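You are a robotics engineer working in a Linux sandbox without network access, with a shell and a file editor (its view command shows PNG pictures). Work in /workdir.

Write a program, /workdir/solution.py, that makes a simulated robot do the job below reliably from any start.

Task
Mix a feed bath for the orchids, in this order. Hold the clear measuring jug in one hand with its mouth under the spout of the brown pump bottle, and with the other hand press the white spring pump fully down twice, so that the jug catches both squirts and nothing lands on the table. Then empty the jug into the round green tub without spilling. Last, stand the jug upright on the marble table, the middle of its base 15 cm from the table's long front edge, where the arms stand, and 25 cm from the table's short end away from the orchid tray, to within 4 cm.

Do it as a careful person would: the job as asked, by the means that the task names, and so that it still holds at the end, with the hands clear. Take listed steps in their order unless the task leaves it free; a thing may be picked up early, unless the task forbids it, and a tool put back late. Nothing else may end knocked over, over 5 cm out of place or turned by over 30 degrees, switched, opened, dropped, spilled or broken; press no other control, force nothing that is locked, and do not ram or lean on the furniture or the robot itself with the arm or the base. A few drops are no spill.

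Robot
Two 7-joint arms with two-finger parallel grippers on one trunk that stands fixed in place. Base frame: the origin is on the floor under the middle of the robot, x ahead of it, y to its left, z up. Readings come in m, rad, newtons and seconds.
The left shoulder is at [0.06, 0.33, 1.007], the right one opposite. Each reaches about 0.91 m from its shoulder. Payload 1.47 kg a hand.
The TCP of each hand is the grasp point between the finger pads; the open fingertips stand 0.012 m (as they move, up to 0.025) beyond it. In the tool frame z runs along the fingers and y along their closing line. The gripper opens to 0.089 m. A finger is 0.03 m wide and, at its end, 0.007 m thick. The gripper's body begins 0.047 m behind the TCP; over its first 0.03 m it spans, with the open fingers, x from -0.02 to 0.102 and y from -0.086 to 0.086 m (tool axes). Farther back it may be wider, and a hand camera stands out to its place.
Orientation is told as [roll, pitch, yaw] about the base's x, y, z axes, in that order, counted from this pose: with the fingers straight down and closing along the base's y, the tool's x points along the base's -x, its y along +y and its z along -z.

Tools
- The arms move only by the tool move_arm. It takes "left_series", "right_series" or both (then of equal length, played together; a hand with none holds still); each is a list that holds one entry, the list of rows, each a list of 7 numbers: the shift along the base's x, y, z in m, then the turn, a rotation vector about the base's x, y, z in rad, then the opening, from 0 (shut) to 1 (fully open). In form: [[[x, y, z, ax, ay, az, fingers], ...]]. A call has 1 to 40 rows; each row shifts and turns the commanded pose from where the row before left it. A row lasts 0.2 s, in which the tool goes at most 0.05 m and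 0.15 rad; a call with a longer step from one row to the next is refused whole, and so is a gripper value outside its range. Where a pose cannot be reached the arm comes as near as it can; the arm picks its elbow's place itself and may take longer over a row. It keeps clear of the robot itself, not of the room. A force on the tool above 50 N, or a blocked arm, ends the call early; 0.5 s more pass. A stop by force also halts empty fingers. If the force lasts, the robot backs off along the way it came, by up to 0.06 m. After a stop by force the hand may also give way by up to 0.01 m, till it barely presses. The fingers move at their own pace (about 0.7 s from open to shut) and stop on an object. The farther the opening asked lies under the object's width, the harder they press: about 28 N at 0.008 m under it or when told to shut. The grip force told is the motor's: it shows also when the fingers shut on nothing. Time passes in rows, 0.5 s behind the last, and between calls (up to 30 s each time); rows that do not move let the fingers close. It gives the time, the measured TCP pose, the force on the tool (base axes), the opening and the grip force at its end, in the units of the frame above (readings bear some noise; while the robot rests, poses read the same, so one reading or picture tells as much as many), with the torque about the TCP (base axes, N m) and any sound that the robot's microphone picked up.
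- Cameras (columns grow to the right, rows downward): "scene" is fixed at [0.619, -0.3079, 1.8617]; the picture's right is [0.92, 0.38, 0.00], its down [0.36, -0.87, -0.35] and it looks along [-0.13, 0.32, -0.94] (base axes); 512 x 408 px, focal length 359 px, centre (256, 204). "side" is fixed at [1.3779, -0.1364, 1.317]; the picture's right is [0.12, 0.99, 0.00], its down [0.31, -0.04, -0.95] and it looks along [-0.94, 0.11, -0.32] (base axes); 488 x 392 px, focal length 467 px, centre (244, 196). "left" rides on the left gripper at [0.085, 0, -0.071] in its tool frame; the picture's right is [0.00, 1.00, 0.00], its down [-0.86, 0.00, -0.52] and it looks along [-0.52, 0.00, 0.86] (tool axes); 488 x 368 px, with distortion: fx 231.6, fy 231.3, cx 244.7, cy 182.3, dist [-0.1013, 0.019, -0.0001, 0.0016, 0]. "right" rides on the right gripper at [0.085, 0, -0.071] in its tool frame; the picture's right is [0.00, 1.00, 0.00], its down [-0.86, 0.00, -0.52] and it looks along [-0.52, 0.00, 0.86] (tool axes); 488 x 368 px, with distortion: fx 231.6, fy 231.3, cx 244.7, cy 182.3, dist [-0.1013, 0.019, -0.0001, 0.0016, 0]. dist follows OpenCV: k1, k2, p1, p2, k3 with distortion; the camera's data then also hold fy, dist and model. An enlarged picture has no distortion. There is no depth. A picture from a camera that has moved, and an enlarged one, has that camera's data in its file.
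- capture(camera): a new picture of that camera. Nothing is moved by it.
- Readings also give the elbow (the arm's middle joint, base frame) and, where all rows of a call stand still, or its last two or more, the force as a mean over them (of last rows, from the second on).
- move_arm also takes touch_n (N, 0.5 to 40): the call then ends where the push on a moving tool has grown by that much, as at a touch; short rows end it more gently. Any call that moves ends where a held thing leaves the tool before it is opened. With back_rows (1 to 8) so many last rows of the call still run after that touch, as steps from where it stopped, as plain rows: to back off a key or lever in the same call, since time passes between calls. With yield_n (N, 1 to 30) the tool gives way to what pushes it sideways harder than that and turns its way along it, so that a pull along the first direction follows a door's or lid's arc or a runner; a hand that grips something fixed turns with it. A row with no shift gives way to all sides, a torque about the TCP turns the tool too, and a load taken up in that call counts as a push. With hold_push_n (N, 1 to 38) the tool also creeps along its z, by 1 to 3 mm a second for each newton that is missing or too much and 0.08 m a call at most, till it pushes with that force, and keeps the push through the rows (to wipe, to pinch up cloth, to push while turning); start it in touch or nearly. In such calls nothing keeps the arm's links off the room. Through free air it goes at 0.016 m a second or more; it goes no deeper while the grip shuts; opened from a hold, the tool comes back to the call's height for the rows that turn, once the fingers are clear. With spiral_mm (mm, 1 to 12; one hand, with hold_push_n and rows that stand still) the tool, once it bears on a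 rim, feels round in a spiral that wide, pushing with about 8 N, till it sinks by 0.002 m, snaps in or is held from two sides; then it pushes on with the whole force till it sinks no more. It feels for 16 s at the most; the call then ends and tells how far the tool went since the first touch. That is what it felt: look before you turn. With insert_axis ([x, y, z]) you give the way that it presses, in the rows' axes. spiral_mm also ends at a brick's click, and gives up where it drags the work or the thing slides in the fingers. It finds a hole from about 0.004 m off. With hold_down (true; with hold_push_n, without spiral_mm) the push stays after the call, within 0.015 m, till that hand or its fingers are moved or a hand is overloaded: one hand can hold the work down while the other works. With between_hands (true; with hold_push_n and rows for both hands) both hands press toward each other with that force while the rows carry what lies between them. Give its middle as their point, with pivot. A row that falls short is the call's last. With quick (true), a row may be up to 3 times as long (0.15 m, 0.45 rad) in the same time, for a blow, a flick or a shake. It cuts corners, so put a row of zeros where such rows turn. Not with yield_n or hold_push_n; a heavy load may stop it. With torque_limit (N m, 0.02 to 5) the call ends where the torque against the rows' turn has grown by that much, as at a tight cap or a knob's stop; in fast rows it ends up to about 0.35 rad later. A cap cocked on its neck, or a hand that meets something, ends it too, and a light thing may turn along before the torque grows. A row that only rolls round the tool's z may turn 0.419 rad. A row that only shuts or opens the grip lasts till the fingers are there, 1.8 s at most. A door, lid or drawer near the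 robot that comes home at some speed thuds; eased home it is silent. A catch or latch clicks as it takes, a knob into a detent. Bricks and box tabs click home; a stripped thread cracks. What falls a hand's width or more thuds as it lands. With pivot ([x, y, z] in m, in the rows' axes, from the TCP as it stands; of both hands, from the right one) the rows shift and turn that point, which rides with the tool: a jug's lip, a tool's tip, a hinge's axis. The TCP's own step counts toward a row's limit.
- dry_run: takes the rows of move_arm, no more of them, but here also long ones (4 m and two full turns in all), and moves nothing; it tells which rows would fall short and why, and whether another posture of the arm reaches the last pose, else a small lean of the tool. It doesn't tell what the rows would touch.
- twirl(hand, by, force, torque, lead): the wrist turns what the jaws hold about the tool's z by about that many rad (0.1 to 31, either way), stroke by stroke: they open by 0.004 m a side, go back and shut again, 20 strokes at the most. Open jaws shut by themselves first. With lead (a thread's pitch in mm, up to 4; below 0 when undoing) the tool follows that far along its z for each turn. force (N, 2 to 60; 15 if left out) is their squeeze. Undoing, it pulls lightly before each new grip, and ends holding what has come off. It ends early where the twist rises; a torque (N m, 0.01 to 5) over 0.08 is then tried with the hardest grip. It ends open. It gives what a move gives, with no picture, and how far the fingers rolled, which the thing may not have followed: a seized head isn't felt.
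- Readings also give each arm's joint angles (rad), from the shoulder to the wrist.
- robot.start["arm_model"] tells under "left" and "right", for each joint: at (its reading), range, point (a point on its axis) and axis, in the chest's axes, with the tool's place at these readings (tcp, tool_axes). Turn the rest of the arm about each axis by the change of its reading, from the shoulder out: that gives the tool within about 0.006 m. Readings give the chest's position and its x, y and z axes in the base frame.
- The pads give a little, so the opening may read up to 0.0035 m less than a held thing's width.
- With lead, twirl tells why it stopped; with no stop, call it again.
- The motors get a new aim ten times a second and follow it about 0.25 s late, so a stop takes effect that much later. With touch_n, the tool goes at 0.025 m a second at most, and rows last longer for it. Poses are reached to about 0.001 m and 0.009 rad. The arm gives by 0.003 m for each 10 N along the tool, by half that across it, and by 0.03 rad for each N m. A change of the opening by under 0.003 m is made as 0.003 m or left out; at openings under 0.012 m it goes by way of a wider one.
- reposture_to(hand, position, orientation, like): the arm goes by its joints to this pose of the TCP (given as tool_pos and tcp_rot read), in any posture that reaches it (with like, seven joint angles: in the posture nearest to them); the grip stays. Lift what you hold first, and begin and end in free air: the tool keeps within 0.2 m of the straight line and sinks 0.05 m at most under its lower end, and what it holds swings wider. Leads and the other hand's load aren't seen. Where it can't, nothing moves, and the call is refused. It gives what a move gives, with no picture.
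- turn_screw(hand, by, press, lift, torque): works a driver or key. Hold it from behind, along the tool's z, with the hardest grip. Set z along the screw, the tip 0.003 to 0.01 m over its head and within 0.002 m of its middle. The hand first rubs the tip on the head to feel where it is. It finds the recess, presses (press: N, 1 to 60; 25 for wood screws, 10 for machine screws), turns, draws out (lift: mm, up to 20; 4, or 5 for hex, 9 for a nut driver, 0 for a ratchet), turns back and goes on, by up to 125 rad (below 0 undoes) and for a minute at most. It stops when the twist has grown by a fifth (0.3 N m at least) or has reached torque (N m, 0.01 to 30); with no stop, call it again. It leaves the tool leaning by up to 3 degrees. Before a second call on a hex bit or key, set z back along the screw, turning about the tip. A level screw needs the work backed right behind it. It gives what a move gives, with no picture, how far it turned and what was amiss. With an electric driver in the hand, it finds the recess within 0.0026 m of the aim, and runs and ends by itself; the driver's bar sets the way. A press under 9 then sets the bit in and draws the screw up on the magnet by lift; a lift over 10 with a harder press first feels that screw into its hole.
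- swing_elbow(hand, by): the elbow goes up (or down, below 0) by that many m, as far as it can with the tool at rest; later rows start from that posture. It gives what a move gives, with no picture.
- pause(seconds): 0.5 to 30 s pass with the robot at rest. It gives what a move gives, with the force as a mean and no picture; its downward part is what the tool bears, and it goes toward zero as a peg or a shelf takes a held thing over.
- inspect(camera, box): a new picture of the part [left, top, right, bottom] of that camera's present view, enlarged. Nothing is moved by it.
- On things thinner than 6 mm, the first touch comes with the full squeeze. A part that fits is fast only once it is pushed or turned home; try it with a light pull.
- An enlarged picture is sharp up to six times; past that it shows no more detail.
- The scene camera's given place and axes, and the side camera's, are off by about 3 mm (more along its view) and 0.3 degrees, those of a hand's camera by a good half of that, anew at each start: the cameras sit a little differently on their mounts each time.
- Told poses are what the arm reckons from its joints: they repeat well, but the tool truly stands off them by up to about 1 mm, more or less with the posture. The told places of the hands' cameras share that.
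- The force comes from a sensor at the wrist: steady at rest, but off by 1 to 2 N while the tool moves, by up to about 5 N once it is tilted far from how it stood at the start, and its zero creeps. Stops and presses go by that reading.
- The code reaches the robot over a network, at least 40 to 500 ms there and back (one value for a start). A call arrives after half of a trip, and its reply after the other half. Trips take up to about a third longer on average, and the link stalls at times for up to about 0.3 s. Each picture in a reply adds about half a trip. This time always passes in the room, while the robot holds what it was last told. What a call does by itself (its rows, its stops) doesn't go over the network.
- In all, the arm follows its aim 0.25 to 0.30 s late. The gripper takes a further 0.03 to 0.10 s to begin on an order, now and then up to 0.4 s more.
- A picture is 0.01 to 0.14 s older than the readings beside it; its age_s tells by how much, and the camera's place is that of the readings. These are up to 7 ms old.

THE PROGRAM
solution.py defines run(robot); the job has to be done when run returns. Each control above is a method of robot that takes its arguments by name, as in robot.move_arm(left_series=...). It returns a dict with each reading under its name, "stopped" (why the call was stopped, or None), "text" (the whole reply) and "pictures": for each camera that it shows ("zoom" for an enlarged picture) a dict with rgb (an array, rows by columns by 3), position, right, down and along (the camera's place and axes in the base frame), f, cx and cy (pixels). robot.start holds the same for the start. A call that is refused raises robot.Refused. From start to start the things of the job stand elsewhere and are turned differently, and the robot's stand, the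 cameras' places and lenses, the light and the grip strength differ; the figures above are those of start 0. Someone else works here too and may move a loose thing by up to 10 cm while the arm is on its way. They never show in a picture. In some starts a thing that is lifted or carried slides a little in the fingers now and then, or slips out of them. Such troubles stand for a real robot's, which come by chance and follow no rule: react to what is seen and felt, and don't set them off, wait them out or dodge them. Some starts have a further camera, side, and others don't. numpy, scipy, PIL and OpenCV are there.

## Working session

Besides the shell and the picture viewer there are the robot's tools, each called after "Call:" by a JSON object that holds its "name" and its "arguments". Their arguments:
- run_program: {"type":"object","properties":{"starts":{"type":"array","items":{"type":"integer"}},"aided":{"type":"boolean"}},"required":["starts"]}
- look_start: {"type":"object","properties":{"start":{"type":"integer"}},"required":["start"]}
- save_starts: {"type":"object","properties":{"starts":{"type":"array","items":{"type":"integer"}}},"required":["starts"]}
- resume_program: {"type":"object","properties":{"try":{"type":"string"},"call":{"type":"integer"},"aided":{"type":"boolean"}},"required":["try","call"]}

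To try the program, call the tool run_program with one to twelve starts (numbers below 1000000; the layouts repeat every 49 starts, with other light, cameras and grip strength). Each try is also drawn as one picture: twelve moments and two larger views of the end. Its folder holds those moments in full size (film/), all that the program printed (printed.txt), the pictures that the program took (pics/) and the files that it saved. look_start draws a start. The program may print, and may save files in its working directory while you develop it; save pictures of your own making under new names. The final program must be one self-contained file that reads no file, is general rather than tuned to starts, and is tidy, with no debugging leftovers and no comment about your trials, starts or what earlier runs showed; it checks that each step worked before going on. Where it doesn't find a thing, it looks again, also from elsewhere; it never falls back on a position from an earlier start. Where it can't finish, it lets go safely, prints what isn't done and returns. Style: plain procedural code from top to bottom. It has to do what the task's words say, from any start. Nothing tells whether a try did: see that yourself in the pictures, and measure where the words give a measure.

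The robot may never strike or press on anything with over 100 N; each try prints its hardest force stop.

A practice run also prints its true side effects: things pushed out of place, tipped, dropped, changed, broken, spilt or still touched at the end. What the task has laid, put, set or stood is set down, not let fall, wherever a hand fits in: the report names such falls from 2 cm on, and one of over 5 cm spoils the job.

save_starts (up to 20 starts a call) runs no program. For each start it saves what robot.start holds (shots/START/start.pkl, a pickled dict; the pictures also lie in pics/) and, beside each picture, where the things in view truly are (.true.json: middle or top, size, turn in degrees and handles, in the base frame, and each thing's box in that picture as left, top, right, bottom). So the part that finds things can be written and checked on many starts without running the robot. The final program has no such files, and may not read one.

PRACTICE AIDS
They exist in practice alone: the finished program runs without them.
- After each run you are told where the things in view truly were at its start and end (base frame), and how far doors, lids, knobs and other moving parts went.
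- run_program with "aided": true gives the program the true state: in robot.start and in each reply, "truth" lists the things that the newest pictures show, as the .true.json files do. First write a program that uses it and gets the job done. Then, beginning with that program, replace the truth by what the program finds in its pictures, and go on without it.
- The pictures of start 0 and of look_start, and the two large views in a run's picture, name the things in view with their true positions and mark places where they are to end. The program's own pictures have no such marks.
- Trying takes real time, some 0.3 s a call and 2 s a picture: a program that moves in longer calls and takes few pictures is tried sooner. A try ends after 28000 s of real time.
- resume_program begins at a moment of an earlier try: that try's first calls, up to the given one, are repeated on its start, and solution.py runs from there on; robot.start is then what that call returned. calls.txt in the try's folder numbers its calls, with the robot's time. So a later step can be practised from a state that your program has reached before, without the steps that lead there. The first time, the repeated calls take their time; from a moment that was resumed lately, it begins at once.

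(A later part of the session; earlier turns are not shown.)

View /workdir/v/z.png

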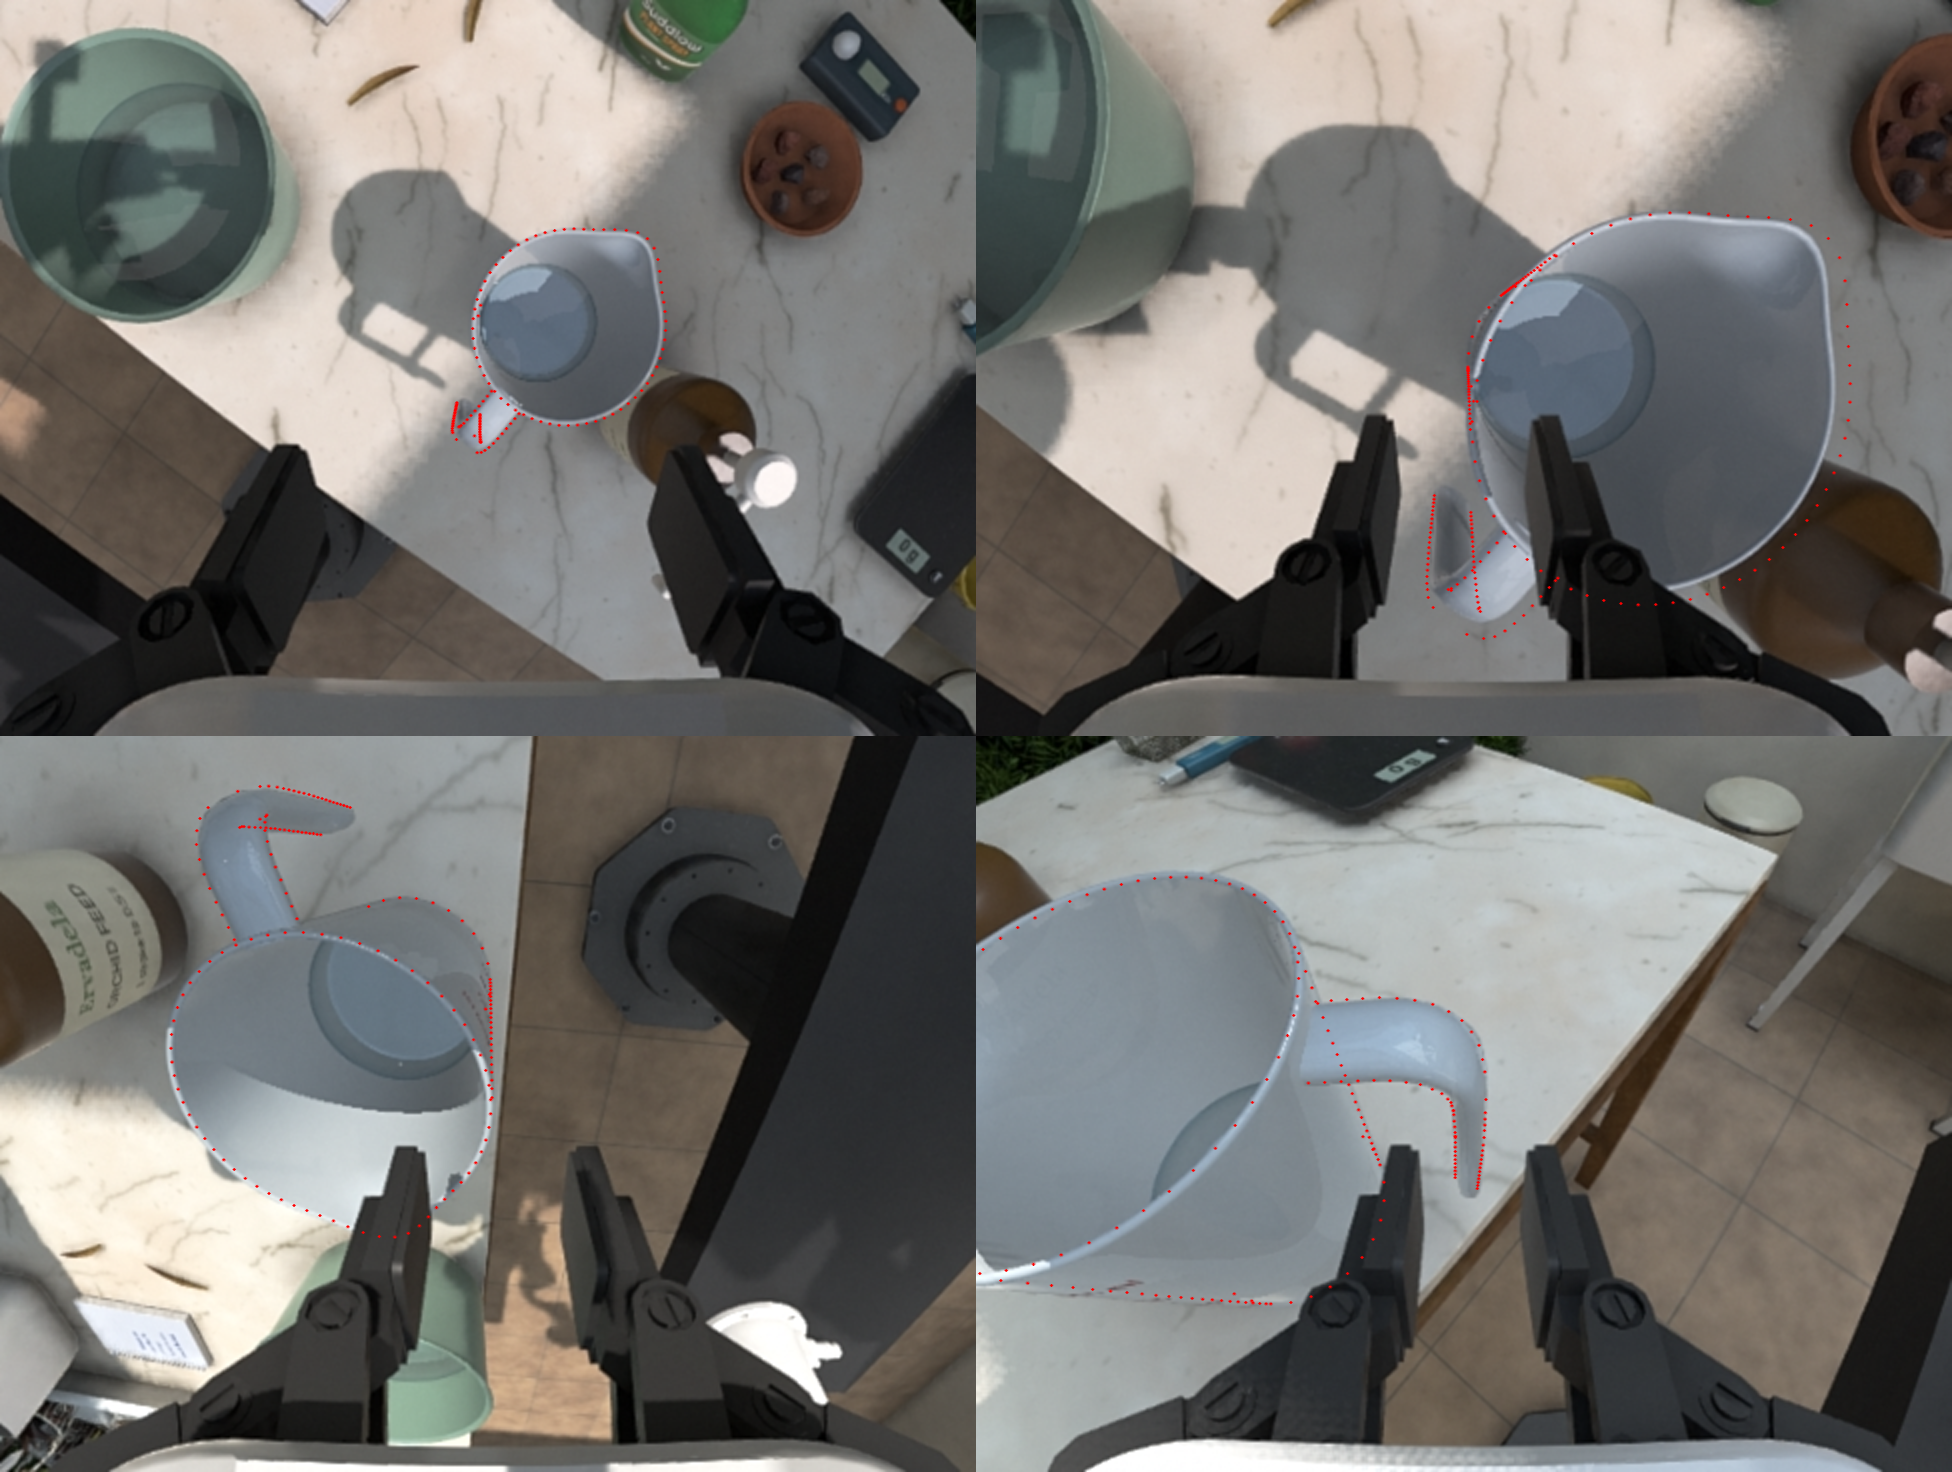

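```bash
cd /workdir && cat build.sh && wc -l src/*.py && cat src/10_geom.py src/20_shapes.py src/30_vision.py src/35_table.py
```

```text
#!/bin/bash
cd /workdir
cat src/[1-9]*.py > final.py
if [ "$1" = final ]; then cp final.py solution.py; else cat final.py devlog.py > solution.py; fi
python -c "import solution"
  104 src/10_geom.py
   58 src/20_shapes.py
  140 src/30_vision.py
   30 src/35_table.py
  247 src/40_plan.py
  101 src/50_motion.py
  266 src/60_task.py
  946 total
"""Mixes a feed bath for the orchids.

The left hand holds the jug by its handle under the spout while the right hand presses the pump twice. Then the
left hand empties the jug into the tub and stands it at its place. Where the handle points the wrong way, a hand
first takes the jug by its rim and turns it. After any setback the hands let go, look anew and go on.
"""
from types import SimpleNamespace

import cv2
import numpy as np
from scipy.spatial.transform import Rotation, Slerp

# ---------------------------------------------------------------- geometry
# A frame is a 4 x 4 matrix. The frame of a thing has its origin in the middle of its base.
# The jug's x runs toward its handle, the bottle's x along its spout.
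# A spot is x, y, yaw and lift (height above the table) of an upright thing.

UP = np.array([0.0, 0.0, 1.0])
FINGERS_DOWN = np.diag([-1.0, 1.0, -1.0])
TABLE_Z = 0.78
rad = np.radians
norm = np.linalg.norm


def turn(vector):
    return Rotation.from_rotvec(np.array(vector, float)).as_matrix()


def frame(origin=(0, 0, 0), axes=np.eye(3)):
    result = np.eye(4)
    result[:3, :3], result[:3, 3] = axes, origin
    return result


def placed(pose, points):
    return np.asarray(points) @ pose[:3, :3].T + pose[:3, 3]


def inverse(pose):
    return np.linalg.inv(pose)


def shifted(pose, by):
    return frame(pose[:3, 3] + by, pose[:3, :3])


def backed(tools, distance):
    return tools @ frame((0, 0, -distance))


def apart(first, second):
    """Distance and angle between two frames."""
    change = inverse(first) @ second
    return norm(change[:3, 3]), Rotation.from_matrix(change[:3, :3]).magnitude()


def heading(angle):
    return np.stack([np.cos(angle), np.sin(angle), np.zeros_like(angle)], axis=-1)


def bearing(vectors):
    return np.arctan2(vectors[..., 1], vectors[..., 0])


def wrapped(angle):
    return (angle + np.pi) % (2 * np.pi) - np.pi


def standing(x, y, yaw=0.0, lift=0.0):
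    """The frame of a spot, or the frames of arrays of them."""
    x, y, yaw, lift = np.broadcast_arrays(x, y, yaw, lift)
    cos, sin, zero = np.cos(yaw), np.sin(yaw), np.zeros(x.shape)
    entries = [cos, -sin, zero, x, sin, cos, zero, y, zero, zero, zero + 1, TABLE_Z + lift, zero, zero, zero, zero + 1]
    return np.stack(entries, axis=-1).reshape(x.shape + (4, 4))


def spot_of(pose):
    return np.array([pose[0, 3], pose[1, 3], wrapped(bearing(pose[:3, 1]) - np.pi / 2), pose[2, 3] - TABLE_Z])


def pointing(azimuth, pitch):
    """Tool axes with the fingers along an azimuth, pitched below level, and the camera on top."""
    ahead = heading(azimuth)
    z = ahead * np.cos(pitch) - UP * np.sin(pitch)
    x = ahead * np.sin(pitch) + UP * np.cos(pitch)
    return np.stack([x, np.cross(z, x), z], axis=-1)


def unit(vectors):
    return vectors / (norm(vectors, axis=-1, keepdims=True) + 1e-12)


def dot(first, second):
    return np.sum(first * second, axis=-1)


def resampled(corners, step):
    """Evenly spaced points along a line through the corners."""
    corners = np.array(corners, float)
    along = np.r_[0, np.cumsum(norm(np.diff(corners, axis=0), axis=1))]
    stations = np.linspace(0, along[-1], max(2, int(along[-1] / step) + 1))
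    return np.column_stack([np.interp(stations, along, column) for column in corners.T])


# ---------------------------------------------------------------- shapes of the things
# A shape has skins (grids of surface points, whose silhouettes show), creases (sharp edges)
# and a solid (radius by height) that hides what lies behind it.

ROUND = np.linspace(0, 2 * np.pi, 65)


def ring(radius, z, lip=0.0):
    radius = radius + lip * np.exp(-((ROUND - np.pi) / 0.33) ** 2)
    return np.column_stack([radius * np.cos(ROUND), radius * np.sin(ROUND), np.full_like(ROUND, z)])


def lathe(profile, step):
    return np.array([ring(radius, z) for radius, z in resampled(profile, step)])


def strap(path, half_width, half_thickness, step):
    """Skin of a bar with a rounded section along a path in the x-z plane."""
    middle = np.insert(resampled(path, step), 1, 0.0, axis=1)
    across = np.cross(unit(np.gradient(middle, axis=0)), [0, 1, 0])
    wide, thick = (np.sign(c) * np.abs(c) ** 0.7 for c in (np.cos(ROUND[::2]), np.sin(ROUND[::2])))
    return middle[:, None] + np.outer(half_width * wide, [0, 1, 0]) + half_thickness * thick[:, None] * across[:, None]


JUG_HEIGHT, JUG_RADIUS, JUG_FOOT = 0.145, 0.059, 0.050
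JUG_LIP = np.array([-0.071, 0.0, JUG_HEIGHT])
HANDLE_PATH = [(0.060, 0.1350), (0.078, 0.1355), (0.087, 0.1335), (0.093, 0.1285), (0.0965, 0.121),
               (0.0975, 0.110), (0.0965, 0.085), (0.0930, 0.038)]
JUG_BODY = {
    "skins": [np.array([ring(JUG_FOOT + 0.0095 * t, JUG_HEIGHT * t, 0.012 * max(0, (t - 0.7) / 0.3) ** 1.5)
                        for t in np.linspace(0.03, 0.97, 22)])],
    "creases": [ring(JUG_RADIUS, JUG_HEIGHT, 0.012), ring(JUG_FOOT, 0.002)[::2]],
    "solid": [(JUG_FOOT, 0.0), (JUG_RADIUS, JUG_HEIGHT)],
}
JUG = dict(JUG_BODY, skins=JUG_BODY["skins"] + [strap(HANDLE_PATH, 0.0112, 0.0048, 0.004)])
JUG_ANY_WAY = dict(JUG_BODY, skins=[lathe([(JUG_FOOT, 0.005), (JUG_RADIUS, 0.14)], 0.008)],
                   creases=[ring(JUG_RADIUS, JUG_HEIGHT), ring(JUG_FOOT, 0.002)[::2]])

TUB_HEIGHT, TUB_RADIUS = 0.103, 0.101
TUB = {
    "skins": [lathe([(0.084, 0.006), (0.096, 0.094)], 0.009)],
    "creases": [ring(0.0995, TUB_HEIGHT - 0.001), ring(0.083, 0.002)[::2]],
    "solid": [(0.083, 0.0), (0.097, TUB_HEIGHT)],
}

PUMP_TOP, PUMP_STROKE, SPOUT_LENGTH = 0.205, 0.013, 0.086
NOZZLE = np.array([SPOUT_LENGTH, 0.0, 0.182])
BOTTLE = {
    "skins": [lathe([(0.0445, 0.004), (0.0445, 0.114)], 0.006), lathe([(0.0165, 0.146), (0.0165, 0.160)], 0.005),
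              lathe([(0.0162, 0.189), (0.0162, 0.201)], 0.004)],
    "creases": [ring(0.043, 0.002)[::2], ring(0.0435, 0.118)[::2], ring(0.015, PUMP_TOP - 0.002)[::3]],
    "solid": [(0.045, 0.0), (0.045, 0.115), (0.017, 0.143), (0.017, 0.162), (0.004, 0.163), (0.004, 0.187),
              (0.016, 0.188), (0.016, PUMP_TOP - 0.003)],
}
SPOUT = dict(BOTTLE, creases=[], skins=[strap([(0.019, 0.197), (SPOUT_LENGTH + 0.002, 0.195)], 0.0036, 0.0036, 0.003)])
PUMP_BOTTLE = dict(BOTTLE, skins=BOTTLE["skins"] + SPOUT["skins"])


# ---------------------------------------------------------------- finding things in pictures

def project(view, points):
    """Pixel columns and rows of points; those that the camera cannot see fall outside the picture."""
    local = (points - view["position"]) @ np.column_stack([view["right"], view["down"], view["along"]])
    depth = np.maximum(local[..., 2], 1e-3)
    x, y = local[..., 0] / depth, local[..., 1] / depth
    if "dist" in view:
        k1, k2, p1, p2, k3 = view["dist"]
        r2 = np.minimum(x * x + y * y, 4.0)
        gain = 1 + r2 * (k1 + r2 * (k2 + r2 * k3))
        x, y = (x * gain + 2 * p1 * x * y + p2 * (r2 + 2 * x * x), y * gain + p1 * (r2 + 2 * y * y) + 2 * p2 * x * y)
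    return view["cx"] - 0.5 + view["f"] * x, view["cy"] - 0.5 + view.get("fy", view["f"]) * y


def sampled(image, columns, rows, outside=0.0):
    return cv2.remap(image, np.clip(columns, -9, 4000).astype(np.float32), np.clip(rows, -9, 4000).astype(np.float32),
                     cv2.INTER_LINEAR, borderMode=cv2.BORDER_CONSTANT, borderValue=(outside,) * 3)


def edge_field(view, blur):
    """Per pixel, the direction of the edge as a doubled angle, of length near 1 where the edge is clear."""
    if ("edges", blur) not in view:
        image = cv2.GaussianBlur(np.log(view["rgb"].astype(np.float32) + 30), (0, 0), 0.8)
        gx, gy = cv2.Scharr(image, -1, 1, 0) / 32, cv2.Scharr(image, -1, 0, 1) / 32
        parts = np.dstack([(gx * gx - gy * gy).mean(2), (2 * gx * gy).mean(2), (gx * gx + gy * gy).mean(2)])
        floor = 4 * np.quantile(parts[..., 2], 0.3) + 0.006 ** 2
        parts = cv2.GaussianBlur(parts, (0, 0), 0.7)
        field = parts[..., :2] / (parts[..., 2:] + floor)
        view["edges", blur] = cv2.GaussianBlur(field, (0, 0), blur)
    return view["edges", blur]


def outline(shape, eye):
    """Points and directions of the lines that a shape shows to an eye, all in the shape's frame."""
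    points = [crease[:-1] for crease in shape["creases"]]
    directions = [np.gradient(crease, axis=0)[:-1] for crease in shape["creases"]]
    for skin in shape["skins"]:
        lengthwise = np.gradient(skin, axis=0)
        facing = np.sum(np.cross(lengthwise, np.gradient(skin, axis=1)) * (skin - eye), axis=2)
        i, j = np.nonzero(facing[:, :-1] * facing[:, 1:] < 0)
        share = (facing[i, j] / (facing[i, j] - facing[i, j + 1]))[:, None]
        points.append(skin[i, j] * (1 - share) + skin[i, j + 1] * share)
        directions.append(lengthwise[i, j])
    points, directions = np.vstack(points), np.vstack(directions)
    probes = points[:, None] + unit(eye - points)[:, None] * np.linspace(0.004, 0.2, 20)[:, None]
    radii, heights = np.transpose(shape["solid"])
    inside = np.hypot(probes[..., 0], probes[..., 1]) < np.interp(probes[..., 2], heights, radii, 0, 0) - 0.003
    shown = ~inside.any(axis=1)
    return points[shown], directions[shown]


def support(shape, views, pose, variants, blur):
    """For each view and each variant (a frame near the pose), the share of the outline that lies on edges,
    and for each view the share of the outline that is within the picture."""
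    matched, in_view = [], []
    for view in views:
        points, directions = outline(shape, placed(inverse(pose), view["position"]))
        here = np.array(project(view, placed(pose, points)))
        du, dv = np.array(project(view, placed(pose, points + 0.1 * directions))) - here
        length = np.hypot(du, dv) + 1e-9
        weight = np.minimum(length, 1.5 * np.median(length))
        weight /= weight.sum()
        height, width = view["rgb"].shape[:2]
        in_view.append(weight @ ((here[0] > 0) & (here[0] < width) & (here[1] > 0) & (here[1] < height)))
        edges = sampled(edge_field(view, blur), *project(view, points @ variants[:, :3, :3].transpose(0, 2, 1)
                                                         + variants[:, None, :3, 3]))
        matched.append(edges[..., 0] @ (weight * (dv * dv - du * du) / length ** 2)
                       - edges[..., 1] @ (weight * 2 * du * dv / length ** 2))
    return np.array(matched), np.array(in_view)


def varied(pose, changes, centre=(0, 0, 0)):
    """Copies of a pose, each shifted and turned about a centre by a row of six numbers, in its own axes."""
    moves = np.tile(np.eye(4), (len(changes), 1, 1))
    moves[:, :3, :3] = turn(changes[:, 3:])
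    moves[:, :3, 3] = changes[:, :3] + centre - moves[:, :3, :3] @ np.array(centre, float)
    return pose @ moves


def refined(shape, views, pose, spread, centre=(0, 0, 0), blurs=(3.0, 1.5, 0.6)):
    """The best matching pose near a guess, and the share of its visible outline that lies on edges."""
    draws = np.random.default_rng(0)
    spread = np.array(spread, float)
    for blur in blurs:
        mean, mix = np.zeros(6), np.diag(spread)
        for _ in range(6):
            changes = mean + draws.standard_normal((200, 6)) @ mix
            score = support(shape, views, pose, varied(pose, changes, centre), blur)[0].sum(axis=0)
            best = changes[np.argsort(-score)[:20]]
            mix = np.linalg.cholesky((best - mean).T @ (best - mean) / 20 + np.diag(0.03 * spread + 1e-9) ** 2).T
            mean = best.mean(axis=0)
        pose, spread = varied(pose, mean[None], centre)[0], 0.45 * spread
    matched, in_view = support(shape, views, pose, pose[None], blurs[-1])
    return pose, matched.sum() / max(in_view.sum(), 0.4)


def likely_places(shape, views, low, high, count):
    """The best matching upright places of a round shape within a rectangle of the table."""
    tile, step = 0.06, 0.004
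    offsets = np.arange(-tile / 2, tile / 2, step)
    changes = np.array([[x, y, 0, 0, 0, 0] for x in offsets for y in offsets])
    places, scores = [], []
    for x in np.arange(low[0] + tile / 2, high[0] + tile / 2, tile):
        for y in np.arange(low[1] + tile / 2, high[1] + tile / 2, tile):
            variants = varied(standing(x, y), changes)
            places.append(variants[:, :2, 3])
            scores.append(support(shape, views, standing(x, y), variants, 1.5)[0].sum(axis=0))
    places, scores = np.vstack(places), np.concatenate(scores)
    found = []
    for _ in range(count):
        found.append(places[np.argmax(scores)])
        scores[norm(places - found[-1], axis=1) < 0.02] = -np.inf
    return found


def best_yaw(shape, views, x, y):
    yaws = np.linspace(-np.pi, np.pi, 24, endpoint=False)
    changes = np.array([[0, 0, 0, 0, 0, a] for a in rad(np.arange(-7.5, 7.5, 2.5))])
    scores = [support(shape, views, standing(x, y, yaw), varied(standing(x, y, yaw), changes), 1.5)[0].sum(axis=0)
              for yaw in yaws]
    i, j = np.unravel_index(np.argmax(scores), np.shape(scores))
    return yaws[i] + changes[j, 5]


def find_standing(thing, views, low, high):
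    """The frame of the best match of a thing within a rectangle of the table, and how well it matches."""
    body, pointer, whole = {"jug": (JUG_ANY_WAY, JUG, JUG), "tub": (TUB, None, TUB),
                            "bottle": (BOTTLE, SPOUT, PUMP_BOTTLE)}[thing]
    results = []
    for x, y in likely_places(body, views, low, high, 3):
        pose = refined(body, views, standing(x, y), (0.003, 0.003, 0, 0, 0, 0), blurs=(1.5,))[0]
        if pointer:
            pose = standing(*pose[:2, 3], best_yaw(pointer, views, *pose[:2, 3]))
        pose, match = refined(whole, views, pose, (0.002, 0.002, 0, 0, 0, 0.04 if pointer else 0), blurs=(1.5, 0.6))
        results.append((support(whole, views, pose, pose[None], 0.6)[0].sum(), match, standing(*spot_of(pose))))
    _, match, pose = max(results, key=lambda result: result[0])
    return pose, match


def marble_step(views, points, inward):
    """How much paler it is inside than outside of lines on the table top (rows of points), from -1 to 1."""
    total, seen = 0.0, 0.0
    for view in views:
        paleness = cv2.GaussianBlur(np.log(view["rgb"].min(axis=2).astype(np.float32) + 10), (0, 0), 0.8)
        deep, inside, outside = (sampled(paleness, *project(view, points + by * inward), outside=np.nan)
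                                 for by in (0.025, 0.004, -0.004))
        step = np.clip((np.minimum(deep, inside) - outside) / 0.5, -1, 1)
        total, seen = total + np.nansum(step, axis=1), seen + np.isfinite(step).sum(axis=1)
    return total / np.maximum(seen, 0.5 * points.shape[1])


def find_table(views):
    """The frame at the front corner of the table's end away from the orchid tray, which stands at the robot's
    left: x runs into the table, y along its front edge. Also how clearly both edges show."""
    lines = np.array([(x, yaw) for x in np.arange(0.25, 0.7, 0.002) for yaw in rad(np.arange(-12, 12.1, 0.25))])
    inward = np.column_stack([np.cos(lines[:, 1]), np.sin(lines[:, 1]), np.zeros(len(lines))])[:, None]
    points = lines[:, None, :1] * inward + np.linspace(-0.45, 0.55, 50)[:, None] * np.cross(UP, inward) + TABLE_Z * UP
    front_scores = marble_step(views, points, inward)
    best = np.argmax(front_scores)
    inward, along = inward[best, 0], np.cross(UP, inward[best, 0])
    corners = lines[best, 0] * inward + np.arange(-1.0, 0.0, 0.002)[:, None, None] * along + TABLE_Z * UP
    stretch = np.linspace(0.01, 0.25, 30)[:, None]
    end_scores = marble_step(views, corners + stretch * inward, along)
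    edge_stops = (marble_step(views, corners + 0.5 * stretch * along, inward)
                  - marble_step(views, corners - 0.5 * stretch * along, inward))
    end = np.argmax(end_scores + 0.5 * edge_stops)
    return standing(*corners[end, 0, :2], lines[best, 1]), min(front_scores[best], end_scores[end], edge_stops[end])
```

```bash
cd /workdir && cat src/40_plan.py
```

```text
# ---------------------------------------------------------------- planning
# A grip is the tool's frame within the jug's frame. A cost is infinite for what cannot be done.

class Setback(Exception):
    """A step did not work out."""


SHOULDER = {"left": np.array([0.06, 0.33, 1.007]), "right": np.array([0.06, -0.33, 1.007])}
JOINT_SENSE = {"left": -1.0, "right": 1.0}
UPPER_ARM, FOREARM, HAND_LENGTH, WRIST_OFFSET = 0.298, 0.351, 0.247, 0.076
HOVER_Z, STAND_OFF, CARRY_LIFT, CATCH_LIFT = 1.10, 0.08, 0.018, 0.014
GOAL = np.array([0.15, 0.25, 0.0])

# Balls (x, y, z, radius) that cover the hand and the jug.
HAND_BALLS = np.array([(0, 0, -0.15, 0.05), (0, 0, -0.2, 0.05), (0, 0, -0.25, 0.055), (-0.04, 0, -0.1, 0.025)]
                      + [(x, side * y, z, radius) for side in (-1, 1) for x, y, z, radius in (
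                          (0, 0.012, 0.006, 0.018), (0, 0.03, -0.025, 0.02), (0, 0.052, -0.05, 0.022),
                          (0, 0.025, -0.1, 0.042), (0.08, 0.02, -0.075, 0.028))])
JUG_BALLS = np.vstack([np.insert(JUG_BODY["skins"][0][::5, :-1:4].reshape(-1, 3), 3, 0.002, axis=1),
                       np.insert(ring(JUG_RADIUS, JUG_HEIGHT - 0.002, 0.012)[:-1:2], 3, 0.002, axis=1),
                       [(x, 0, z, 0.011) for x, z in resampled(HANDLE_PATH, 0.022)]])

# The pads lie on the flat faces of the handle, one finger between the handle and the wall.
HANDLE_GRIP = backed(frame((0.0965, 0, 0.088), turn((0, rad(3), 0)) @ pointing(rad(90), rad(30))), 0.011)
# The pads lie on the wall, one finger inside; the hand may lean along the wall.
RIM_GRIPS = np.array([frame(axes=turn(rad(where) * UP)) @ frame((0.057, 0, JUG_HEIGHT - 0.014), turn((0, rad(3.7), 0)))
                      @ frame(axes=pointing(rad(facing), rad(90 - lean)))
                      for where in (-135, -105, -75, -50, 50, 75, 105, 135)
                      for facing in (-90, 90) for lean in (-12, 0, 12, 24)])

# While pouring: tilt in degrees, distance of the lip short of the tub's middle, height of the lip.
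POUR = np.array([(0, 0.115, 0.165), (20, 0.09, 0.175), (45, 0.045, 0.175), (60, 0.035, 0.16), (70, 0.03, 0.15),
                 (80, 0.03, 0.14), (90, 0.025, 0.13), (105, 0.02, 0.125)])


def wrist_of(hand, tools):
    """From the shoulder to the wrist with the elbow up, and the way from the wrist to the tool's axis."""
    reach = tools[..., :3, 3] - HAND_LENGTH * tools[..., :3, 2] - SHOULDER[hand]
    offset = unit(np.cross(tools[..., :3, 2], np.cross(UP, reach)))
    return reach - WRIST_OFFSET * offset, offset


def posture(hand, tools):
    """Rough joint angles with the elbow up."""
    x, z = tools[..., :3, 0], tools[..., :3, 2]
    reach, offset = wrist_of(hand, tools)
    span, ahead = norm(reach, axis=-1), unit(reach * (1, 1, 0))
    rise = np.arcsin(reach[..., 2] / span)
    at_shoulder, at_wrist = (np.arccos(np.clip((near ** 2 + span ** 2 - far ** 2) / (2 * near * span), -1, 1))
                             for near, far in ((UPPER_ARM, FOREARM), (FOREARM, UPPER_ARM)))
    upper, fore = rise + at_shoulder + rad(10.2), rise - at_wrist - rad(12.8)
    bend = np.arccos(np.clip(dot(z, ahead) * np.cos(fore) + z[..., 2] * np.sin(fore), -1, 1))
    bend *= np.sign(fore - np.arctan2(z[..., 2], dot(z, ahead)))
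    roll = np.arctan2(dot(np.cross(offset, x), z), dot(offset, x))
    sense = JOINT_SENSE[hand]
    return np.stack([sense * bearing(reach), np.pi / 2 - upper, 0 * span, upper - fore, 0 * span, bend, sense * roll], -1)


def balls_at(frames, balls):
    centres = balls[:, :3] @ np.swapaxes(frames[..., :3, :3], -1, -2) + frames[..., None, :3, 3]
    return centres, balls[:, 3]


def room_for(job, centres, radii):
    """The least gap between a set of balls and the tub or the bottle, which count as upright cylinders."""
    cylinders = [(job.tub, 0, 0, TUB_HEIGHT, TUB_RADIUS), (job.bottle, 0, 0, 0.122, 0.045),
                 (job.bottle, 0, 0, 0.138, 0.034), (job.bottle, 0, 0, PUMP_TOP, 0.018),
                 (job.bottle, SPOUT_LENGTH, NOZZLE[2], 0.202, 0.007)]
    cylinders += [(job.bottle, along, 0.19, 0.202, 0.009) for along in (0.03, 0.05, 0.07)]
    heights, room = centres[..., 2] - TABLE_Z, np.inf
    for thing, along, bottom, top, radius in cylinders:
        x, y, _ = placed(thing, (along, 0, 0))
        beside = np.hypot(centres[..., 0] - x, centres[..., 1] - y) - radius
        beyond = np.maximum(bottom - heights, heights - top)
        gap = np.hypot(np.maximum(beside, 0), np.maximum(beyond, 0)) + np.minimum(np.maximum(beside, beyond), 0)
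        room = np.minimum(room, (gap - radii).min(axis=-1))
    return room


def cost_of(*loads):
    """A load is 0 or less with room to spare and 1 at the limit."""
    loads = np.maximum(np.broadcast_arrays(*loads), 0)
    return np.where(loads.max(axis=0) < 1, (loads ** 2).sum(axis=0), np.inf)


def arm_cost(job, hand, tools):
    """How near tool frames bring the arm to its limits and the hand to the things on the table."""
    reach, joints = wrist_of(hand, tools)[0], posture(hand, tools)
    span, sideways = norm(reach, axis=-1), np.abs(dot(tools[..., :3, 2], unit(np.cross(UP, reach))))
    room = np.minimum(room_for(job, *balls_at(tools, HAND_BALLS)),
                      room_for(job, (SHOULDER[hand] + reach)[..., None, :], 0.06))
    return cost_of((0.04 - room) / 0.032, (span - 0.57) / 0.065, (0.29 - span) / 0.13, (sideways - 0.3) / 0.6,
                   (-joints[..., 5] - 1.2) / 0.45, (np.abs(joints[..., 6]) - 2.0) / 0.75)


def jug_cost(job, jugs, least_room=0.004):
    """How near frames of the jug bring it to other things and to the edge of the table's free front strip."""
    room = room_for(job, *balls_at(jugs, JUG_BALLS))
    depth = placed(inverse(job.table), jugs[..., :3, 3])[..., 0]
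    astray = np.maximum(np.maximum(0.06 - depth, depth - 0.24), 0)
    return cost_of((0.03 - room) / (0.03 - least_room)) + 6 * astray


def hover_over(hand, tools):
    """Frames in the free air above tool frames, drawn toward the shoulder where the arm would not reach.
    A hand that comes from the side hovers level and in line with the arm, which keeps its wrist from flipping."""
    high = tools.copy()
    if np.all(tools[..., 2, 2] > -0.7):
        high[..., :3, :3] = pointing(bearing(tools[..., :3, 3] - SHOULDER[hand]), rad(5))
        high[..., 2, 3] = HOVER_Z + 0.05
    high[..., 2, 3] = np.maximum(high[..., 2, 3], HOVER_Z)
    reach = wrist_of(hand, high)[0]
    ahead, far = unit(high[..., :3, 3] * (1, 1, 0) - SHOULDER[hand] * (1, 1, 0)), norm(reach[..., :2], axis=-1)
    farthest = np.sqrt(np.maximum(0.59 ** 2 - reach[..., 2] ** 2, 0.1))
    high[..., :3, 3] += (np.clip(far, 0.24, farthest) - far)[..., None] * ahead
    return high


def access_cost(job, hand, tools):
    """The cost of the way between the free air and tool frames at the jug."""
    ready = backed(tools, STAND_OFF)
    way = np.array([ready + share * (end - ready) for end in (tools, hover_over(hand, ready))
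                    for share in (0, 0.25, 0.5, 0.75, 1)])
    way[..., :3, :3] = unit(way[..., :3, :3].swapaxes(-1, -2)).swapaxes(-1, -2)
    return arm_cost(job, hand, way).max(axis=0)


def table_spots(job, depths, stations):
    return placed(job.table, [(depth, station, 0) for depth in depths for station in stations])[:, :2]


def plan_route(job, hand, grip, start, end):
    """The cost and the frames of the best way for the held jug between two spots: low over the table,
    straight or round a corner, and over the top of things only where nothing else will do."""
    start, end = np.array(start), np.array(end)
    joint_change = posture(hand, standing(*end) @ grip) - posture(hand, standing(*start) @ grip)
    free_turn = JOINT_SENSE[hand] * (joint_change[0] - joint_change[6])
    end[2] = start[2] + free_turn + wrapped(end[2] - start[2] - free_turn)
    routes = [(start, (2 * start + end) / 3, (start + 2 * end) / 3, end)]
    routes += [(start, start + (0, 0, 0, rise), end + (0, 0, 0, rise), end) for rise in (0.12, 0.22)]
    for x, y in table_spots(job, np.arange(-0.06, 0.25, 0.05), np.arange(0.15, 0.86, 0.07)):
        for yaw in np.linspace(start[2], end[2], 3):
            via = np.array([x, y, yaw, CARRY_LIFT])
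            routes.append((start, via, (via + end) / 2, end))
    routes = np.array(routes)
    spots = np.concatenate([np.linspace(routes[:, leg], routes[:, leg + 1], 12, axis=1) for leg in range(3)], axis=1)
    jugs = standing(*np.moveaxis(spots, -1, 0))
    least_room = min(0.004, room_for(job, *balls_at(standing(*start), JUG_BALLS)) - 0.003)
    costs = arm_cost(job, hand, jugs @ grip) + jug_cost(job, jugs, least_room)
    length = norm(np.diff(routes, axis=1)[..., [0, 1, 3]], axis=2).sum(axis=1)
    costs = costs.max(axis=1) + costs.mean(axis=1) + 2 * length + 20 * (routes[..., 3].max(axis=1) - CARRY_LIFT)
    return costs.min(), jugs[np.argmin(costs)]


def cheapest(options, costs, purpose):
    if not np.isfinite(np.min(costs)):
        raise Setback(f"there is no room or reach to {purpose}")
    return options[np.argmin(costs)]


def handle_spots(places, lift):
    """Spots at the places, with the handle turned in each way that may suit the left hand."""
    return np.array([(x, y, bearing(np.array([x, y, 0]) - SHOULDER["left"]) + yaw, lift)
                     for x, y in places for yaw in rad(np.arange(-140, -59, 10))])


def plan_catch(job, grip):
    """The spot at which the jug's mouth is best placed under the nozzle."""
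    nozzle = placed(job.bottle, NOZZLE)
    places = placed(job.bottle, [NOZZLE + (x, y, 0) for x in np.arange(0.016, 0.037, 0.004)
                                 for y in np.arange(-0.036, 0.037, 0.004)])
    spots = handle_spots(places[:, :2], CATCH_LIFT)
    jugs = standing(*spots.T)
    costs = (arm_cost(job, "left", jugs @ grip) + jug_cost(job, jugs)
             + 2 * cost_of((norm(spots[:, :2] - nozzle[:2], axis=1) - 0.018) / 0.027))
    return cheapest(spots, costs, "hold the jug under the spout")


def pouring(job, yaw, tilts):
    """Frames of the jug at tilts (in degrees) over the tub, with its handle toward a yaw."""
    jugs = []
    for tilt in tilts:
        short, height = (np.interp(tilt, POUR[:, 0], POUR[:, column]) for column in (1, 2))
        axes = turn(yaw * UP) @ turn((0, -rad(tilt), 0))
        jugs.append(frame(job.tub[:3, 3] + short * heading(yaw) + height * UP - axes @ JUG_LIP, axes))
    return np.array(jugs)


def plan_pours(job, grip):
    """The spots beside the tub from which the jug can be tilted, the best one first."""
    yaws = bearing(job.tub[:3, 3] - SHOULDER["left"]) + rad(np.arange(-150, -39, 5))
    jugs = np.array([pouring(job, yaw, np.linspace(0, POUR[-1, 0], 19)) for yaw in yaws])
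    costs = (arm_cost(job, "left", jugs @ grip) + jug_cost(job, jugs)).max(axis=1)
    cheapest(yaws, costs, "pour into the tub")
    return [spot_of(jugs[i, 0]) for i in np.argsort(costs) if np.isfinite(costs[i])]


def plan_goal(job, grip):
    spots = handle_spots([placed(job.table, GOAL)[:2]], CARRY_LIFT)
    costs = access_cost(job, "left", standing(*spots[:, :3].T) @ grip) + jug_cost(job, standing(*spots.T))
    return cheapest(spots, costs, "stand the jug at its place")


def next_spot(job, grip):
    if job.strokes < 2:
        return plan_catch(job, grip)
    return plan_goal(job, grip) if job.emptied else plan_pours(job, grip)[0]


def handle_cost(job):
    """The cost of taking the jug by its handle as it stands, and of carrying it on from there."""
    start = spot_of(job.jug) + (0, 0, 0, CARRY_LIFT)
    onward = plan_route(job, "left", HANDLE_GRIP, start, next_spot(job, HANDLE_GRIP))[0]
    return access_cost(job, "left", job.jug @ HANDLE_GRIP) if np.isfinite(onward) else np.inf


def plan_turn(job):
    """A hand, a rim grip and a spot by which the jug comes to stand with its handle toward the left hand."""
    start = spot_of(job.jug) + (0, 0, 0, CARRY_LIFT)
    spots = handle_spots(table_spots(job, np.arange(0.08, 0.21, 0.03), np.arange(0.2, 0.75, 0.04)), CARRY_LIFT)
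    jugs = standing(*spots[:, :3].T)
    spot_costs = (3 * access_cost(job, "left", jugs @ HANDLE_GRIP) + 2 * jug_cost(job, jugs)
                  + norm(spots[:, :2] - start[:2], axis=1) + norm(spots[:, :2] - next_spot(job, HANDLE_GRIP)[:2], axis=1))
    options = []
    for hand in SHOULDER:
        lean = np.arccos(-RIM_GRIPS[:, 2, 2])
        grip_costs = access_cost(job, hand, job.jug @ RIM_GRIPS) + 3 * lean ** 2
        good = np.argsort(spot_costs)[:60]
        for grip, grip_cost in zip(RIM_GRIPS, grip_costs):
            if np.isfinite(grip_cost):
                costs = grip_cost + spot_costs[good] + access_cost(job, hand, jugs[good] @ grip)
                options.append((costs.min(), hand, grip, spots[good[np.argmin(costs)]]))
    options = sorted(options, key=lambda option: option[0])[:6]
    costs = [cost + plan_route(job, hand, grip, start, spot)[0] for cost, hand, grip, spot in options]
    return cheapest(options, costs + [np.inf], "turn the jug")[1:]


def plan_parking(job, hand, grip, start):
    """The nearest spot at which the held jug can be stood and let go."""
    places = np.vstack([start[:2], table_spots(job, np.arange(0.08, 0.21, 0.03), np.arange(0.15, 1.05, 0.04))])
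    spots = np.array([(x, y, start[2] + yaw, CARRY_LIFT) for x, y in places for yaw in (0, -0.3, 0.3)])
    jugs = standing(*spots[:, :3].T)
    costs = access_cost(job, hand, jugs @ grip) + jug_cost(job, jugs) + 8 * norm(spots[:, :2] - start[:2], axis=1)
    costs[placed(inverse(job.table), jugs[:, :3, 3])[:, 0] < JUG_FOOT + 0.01] = np.inf
    return cheapest(spots, costs, "put the jug down")
```

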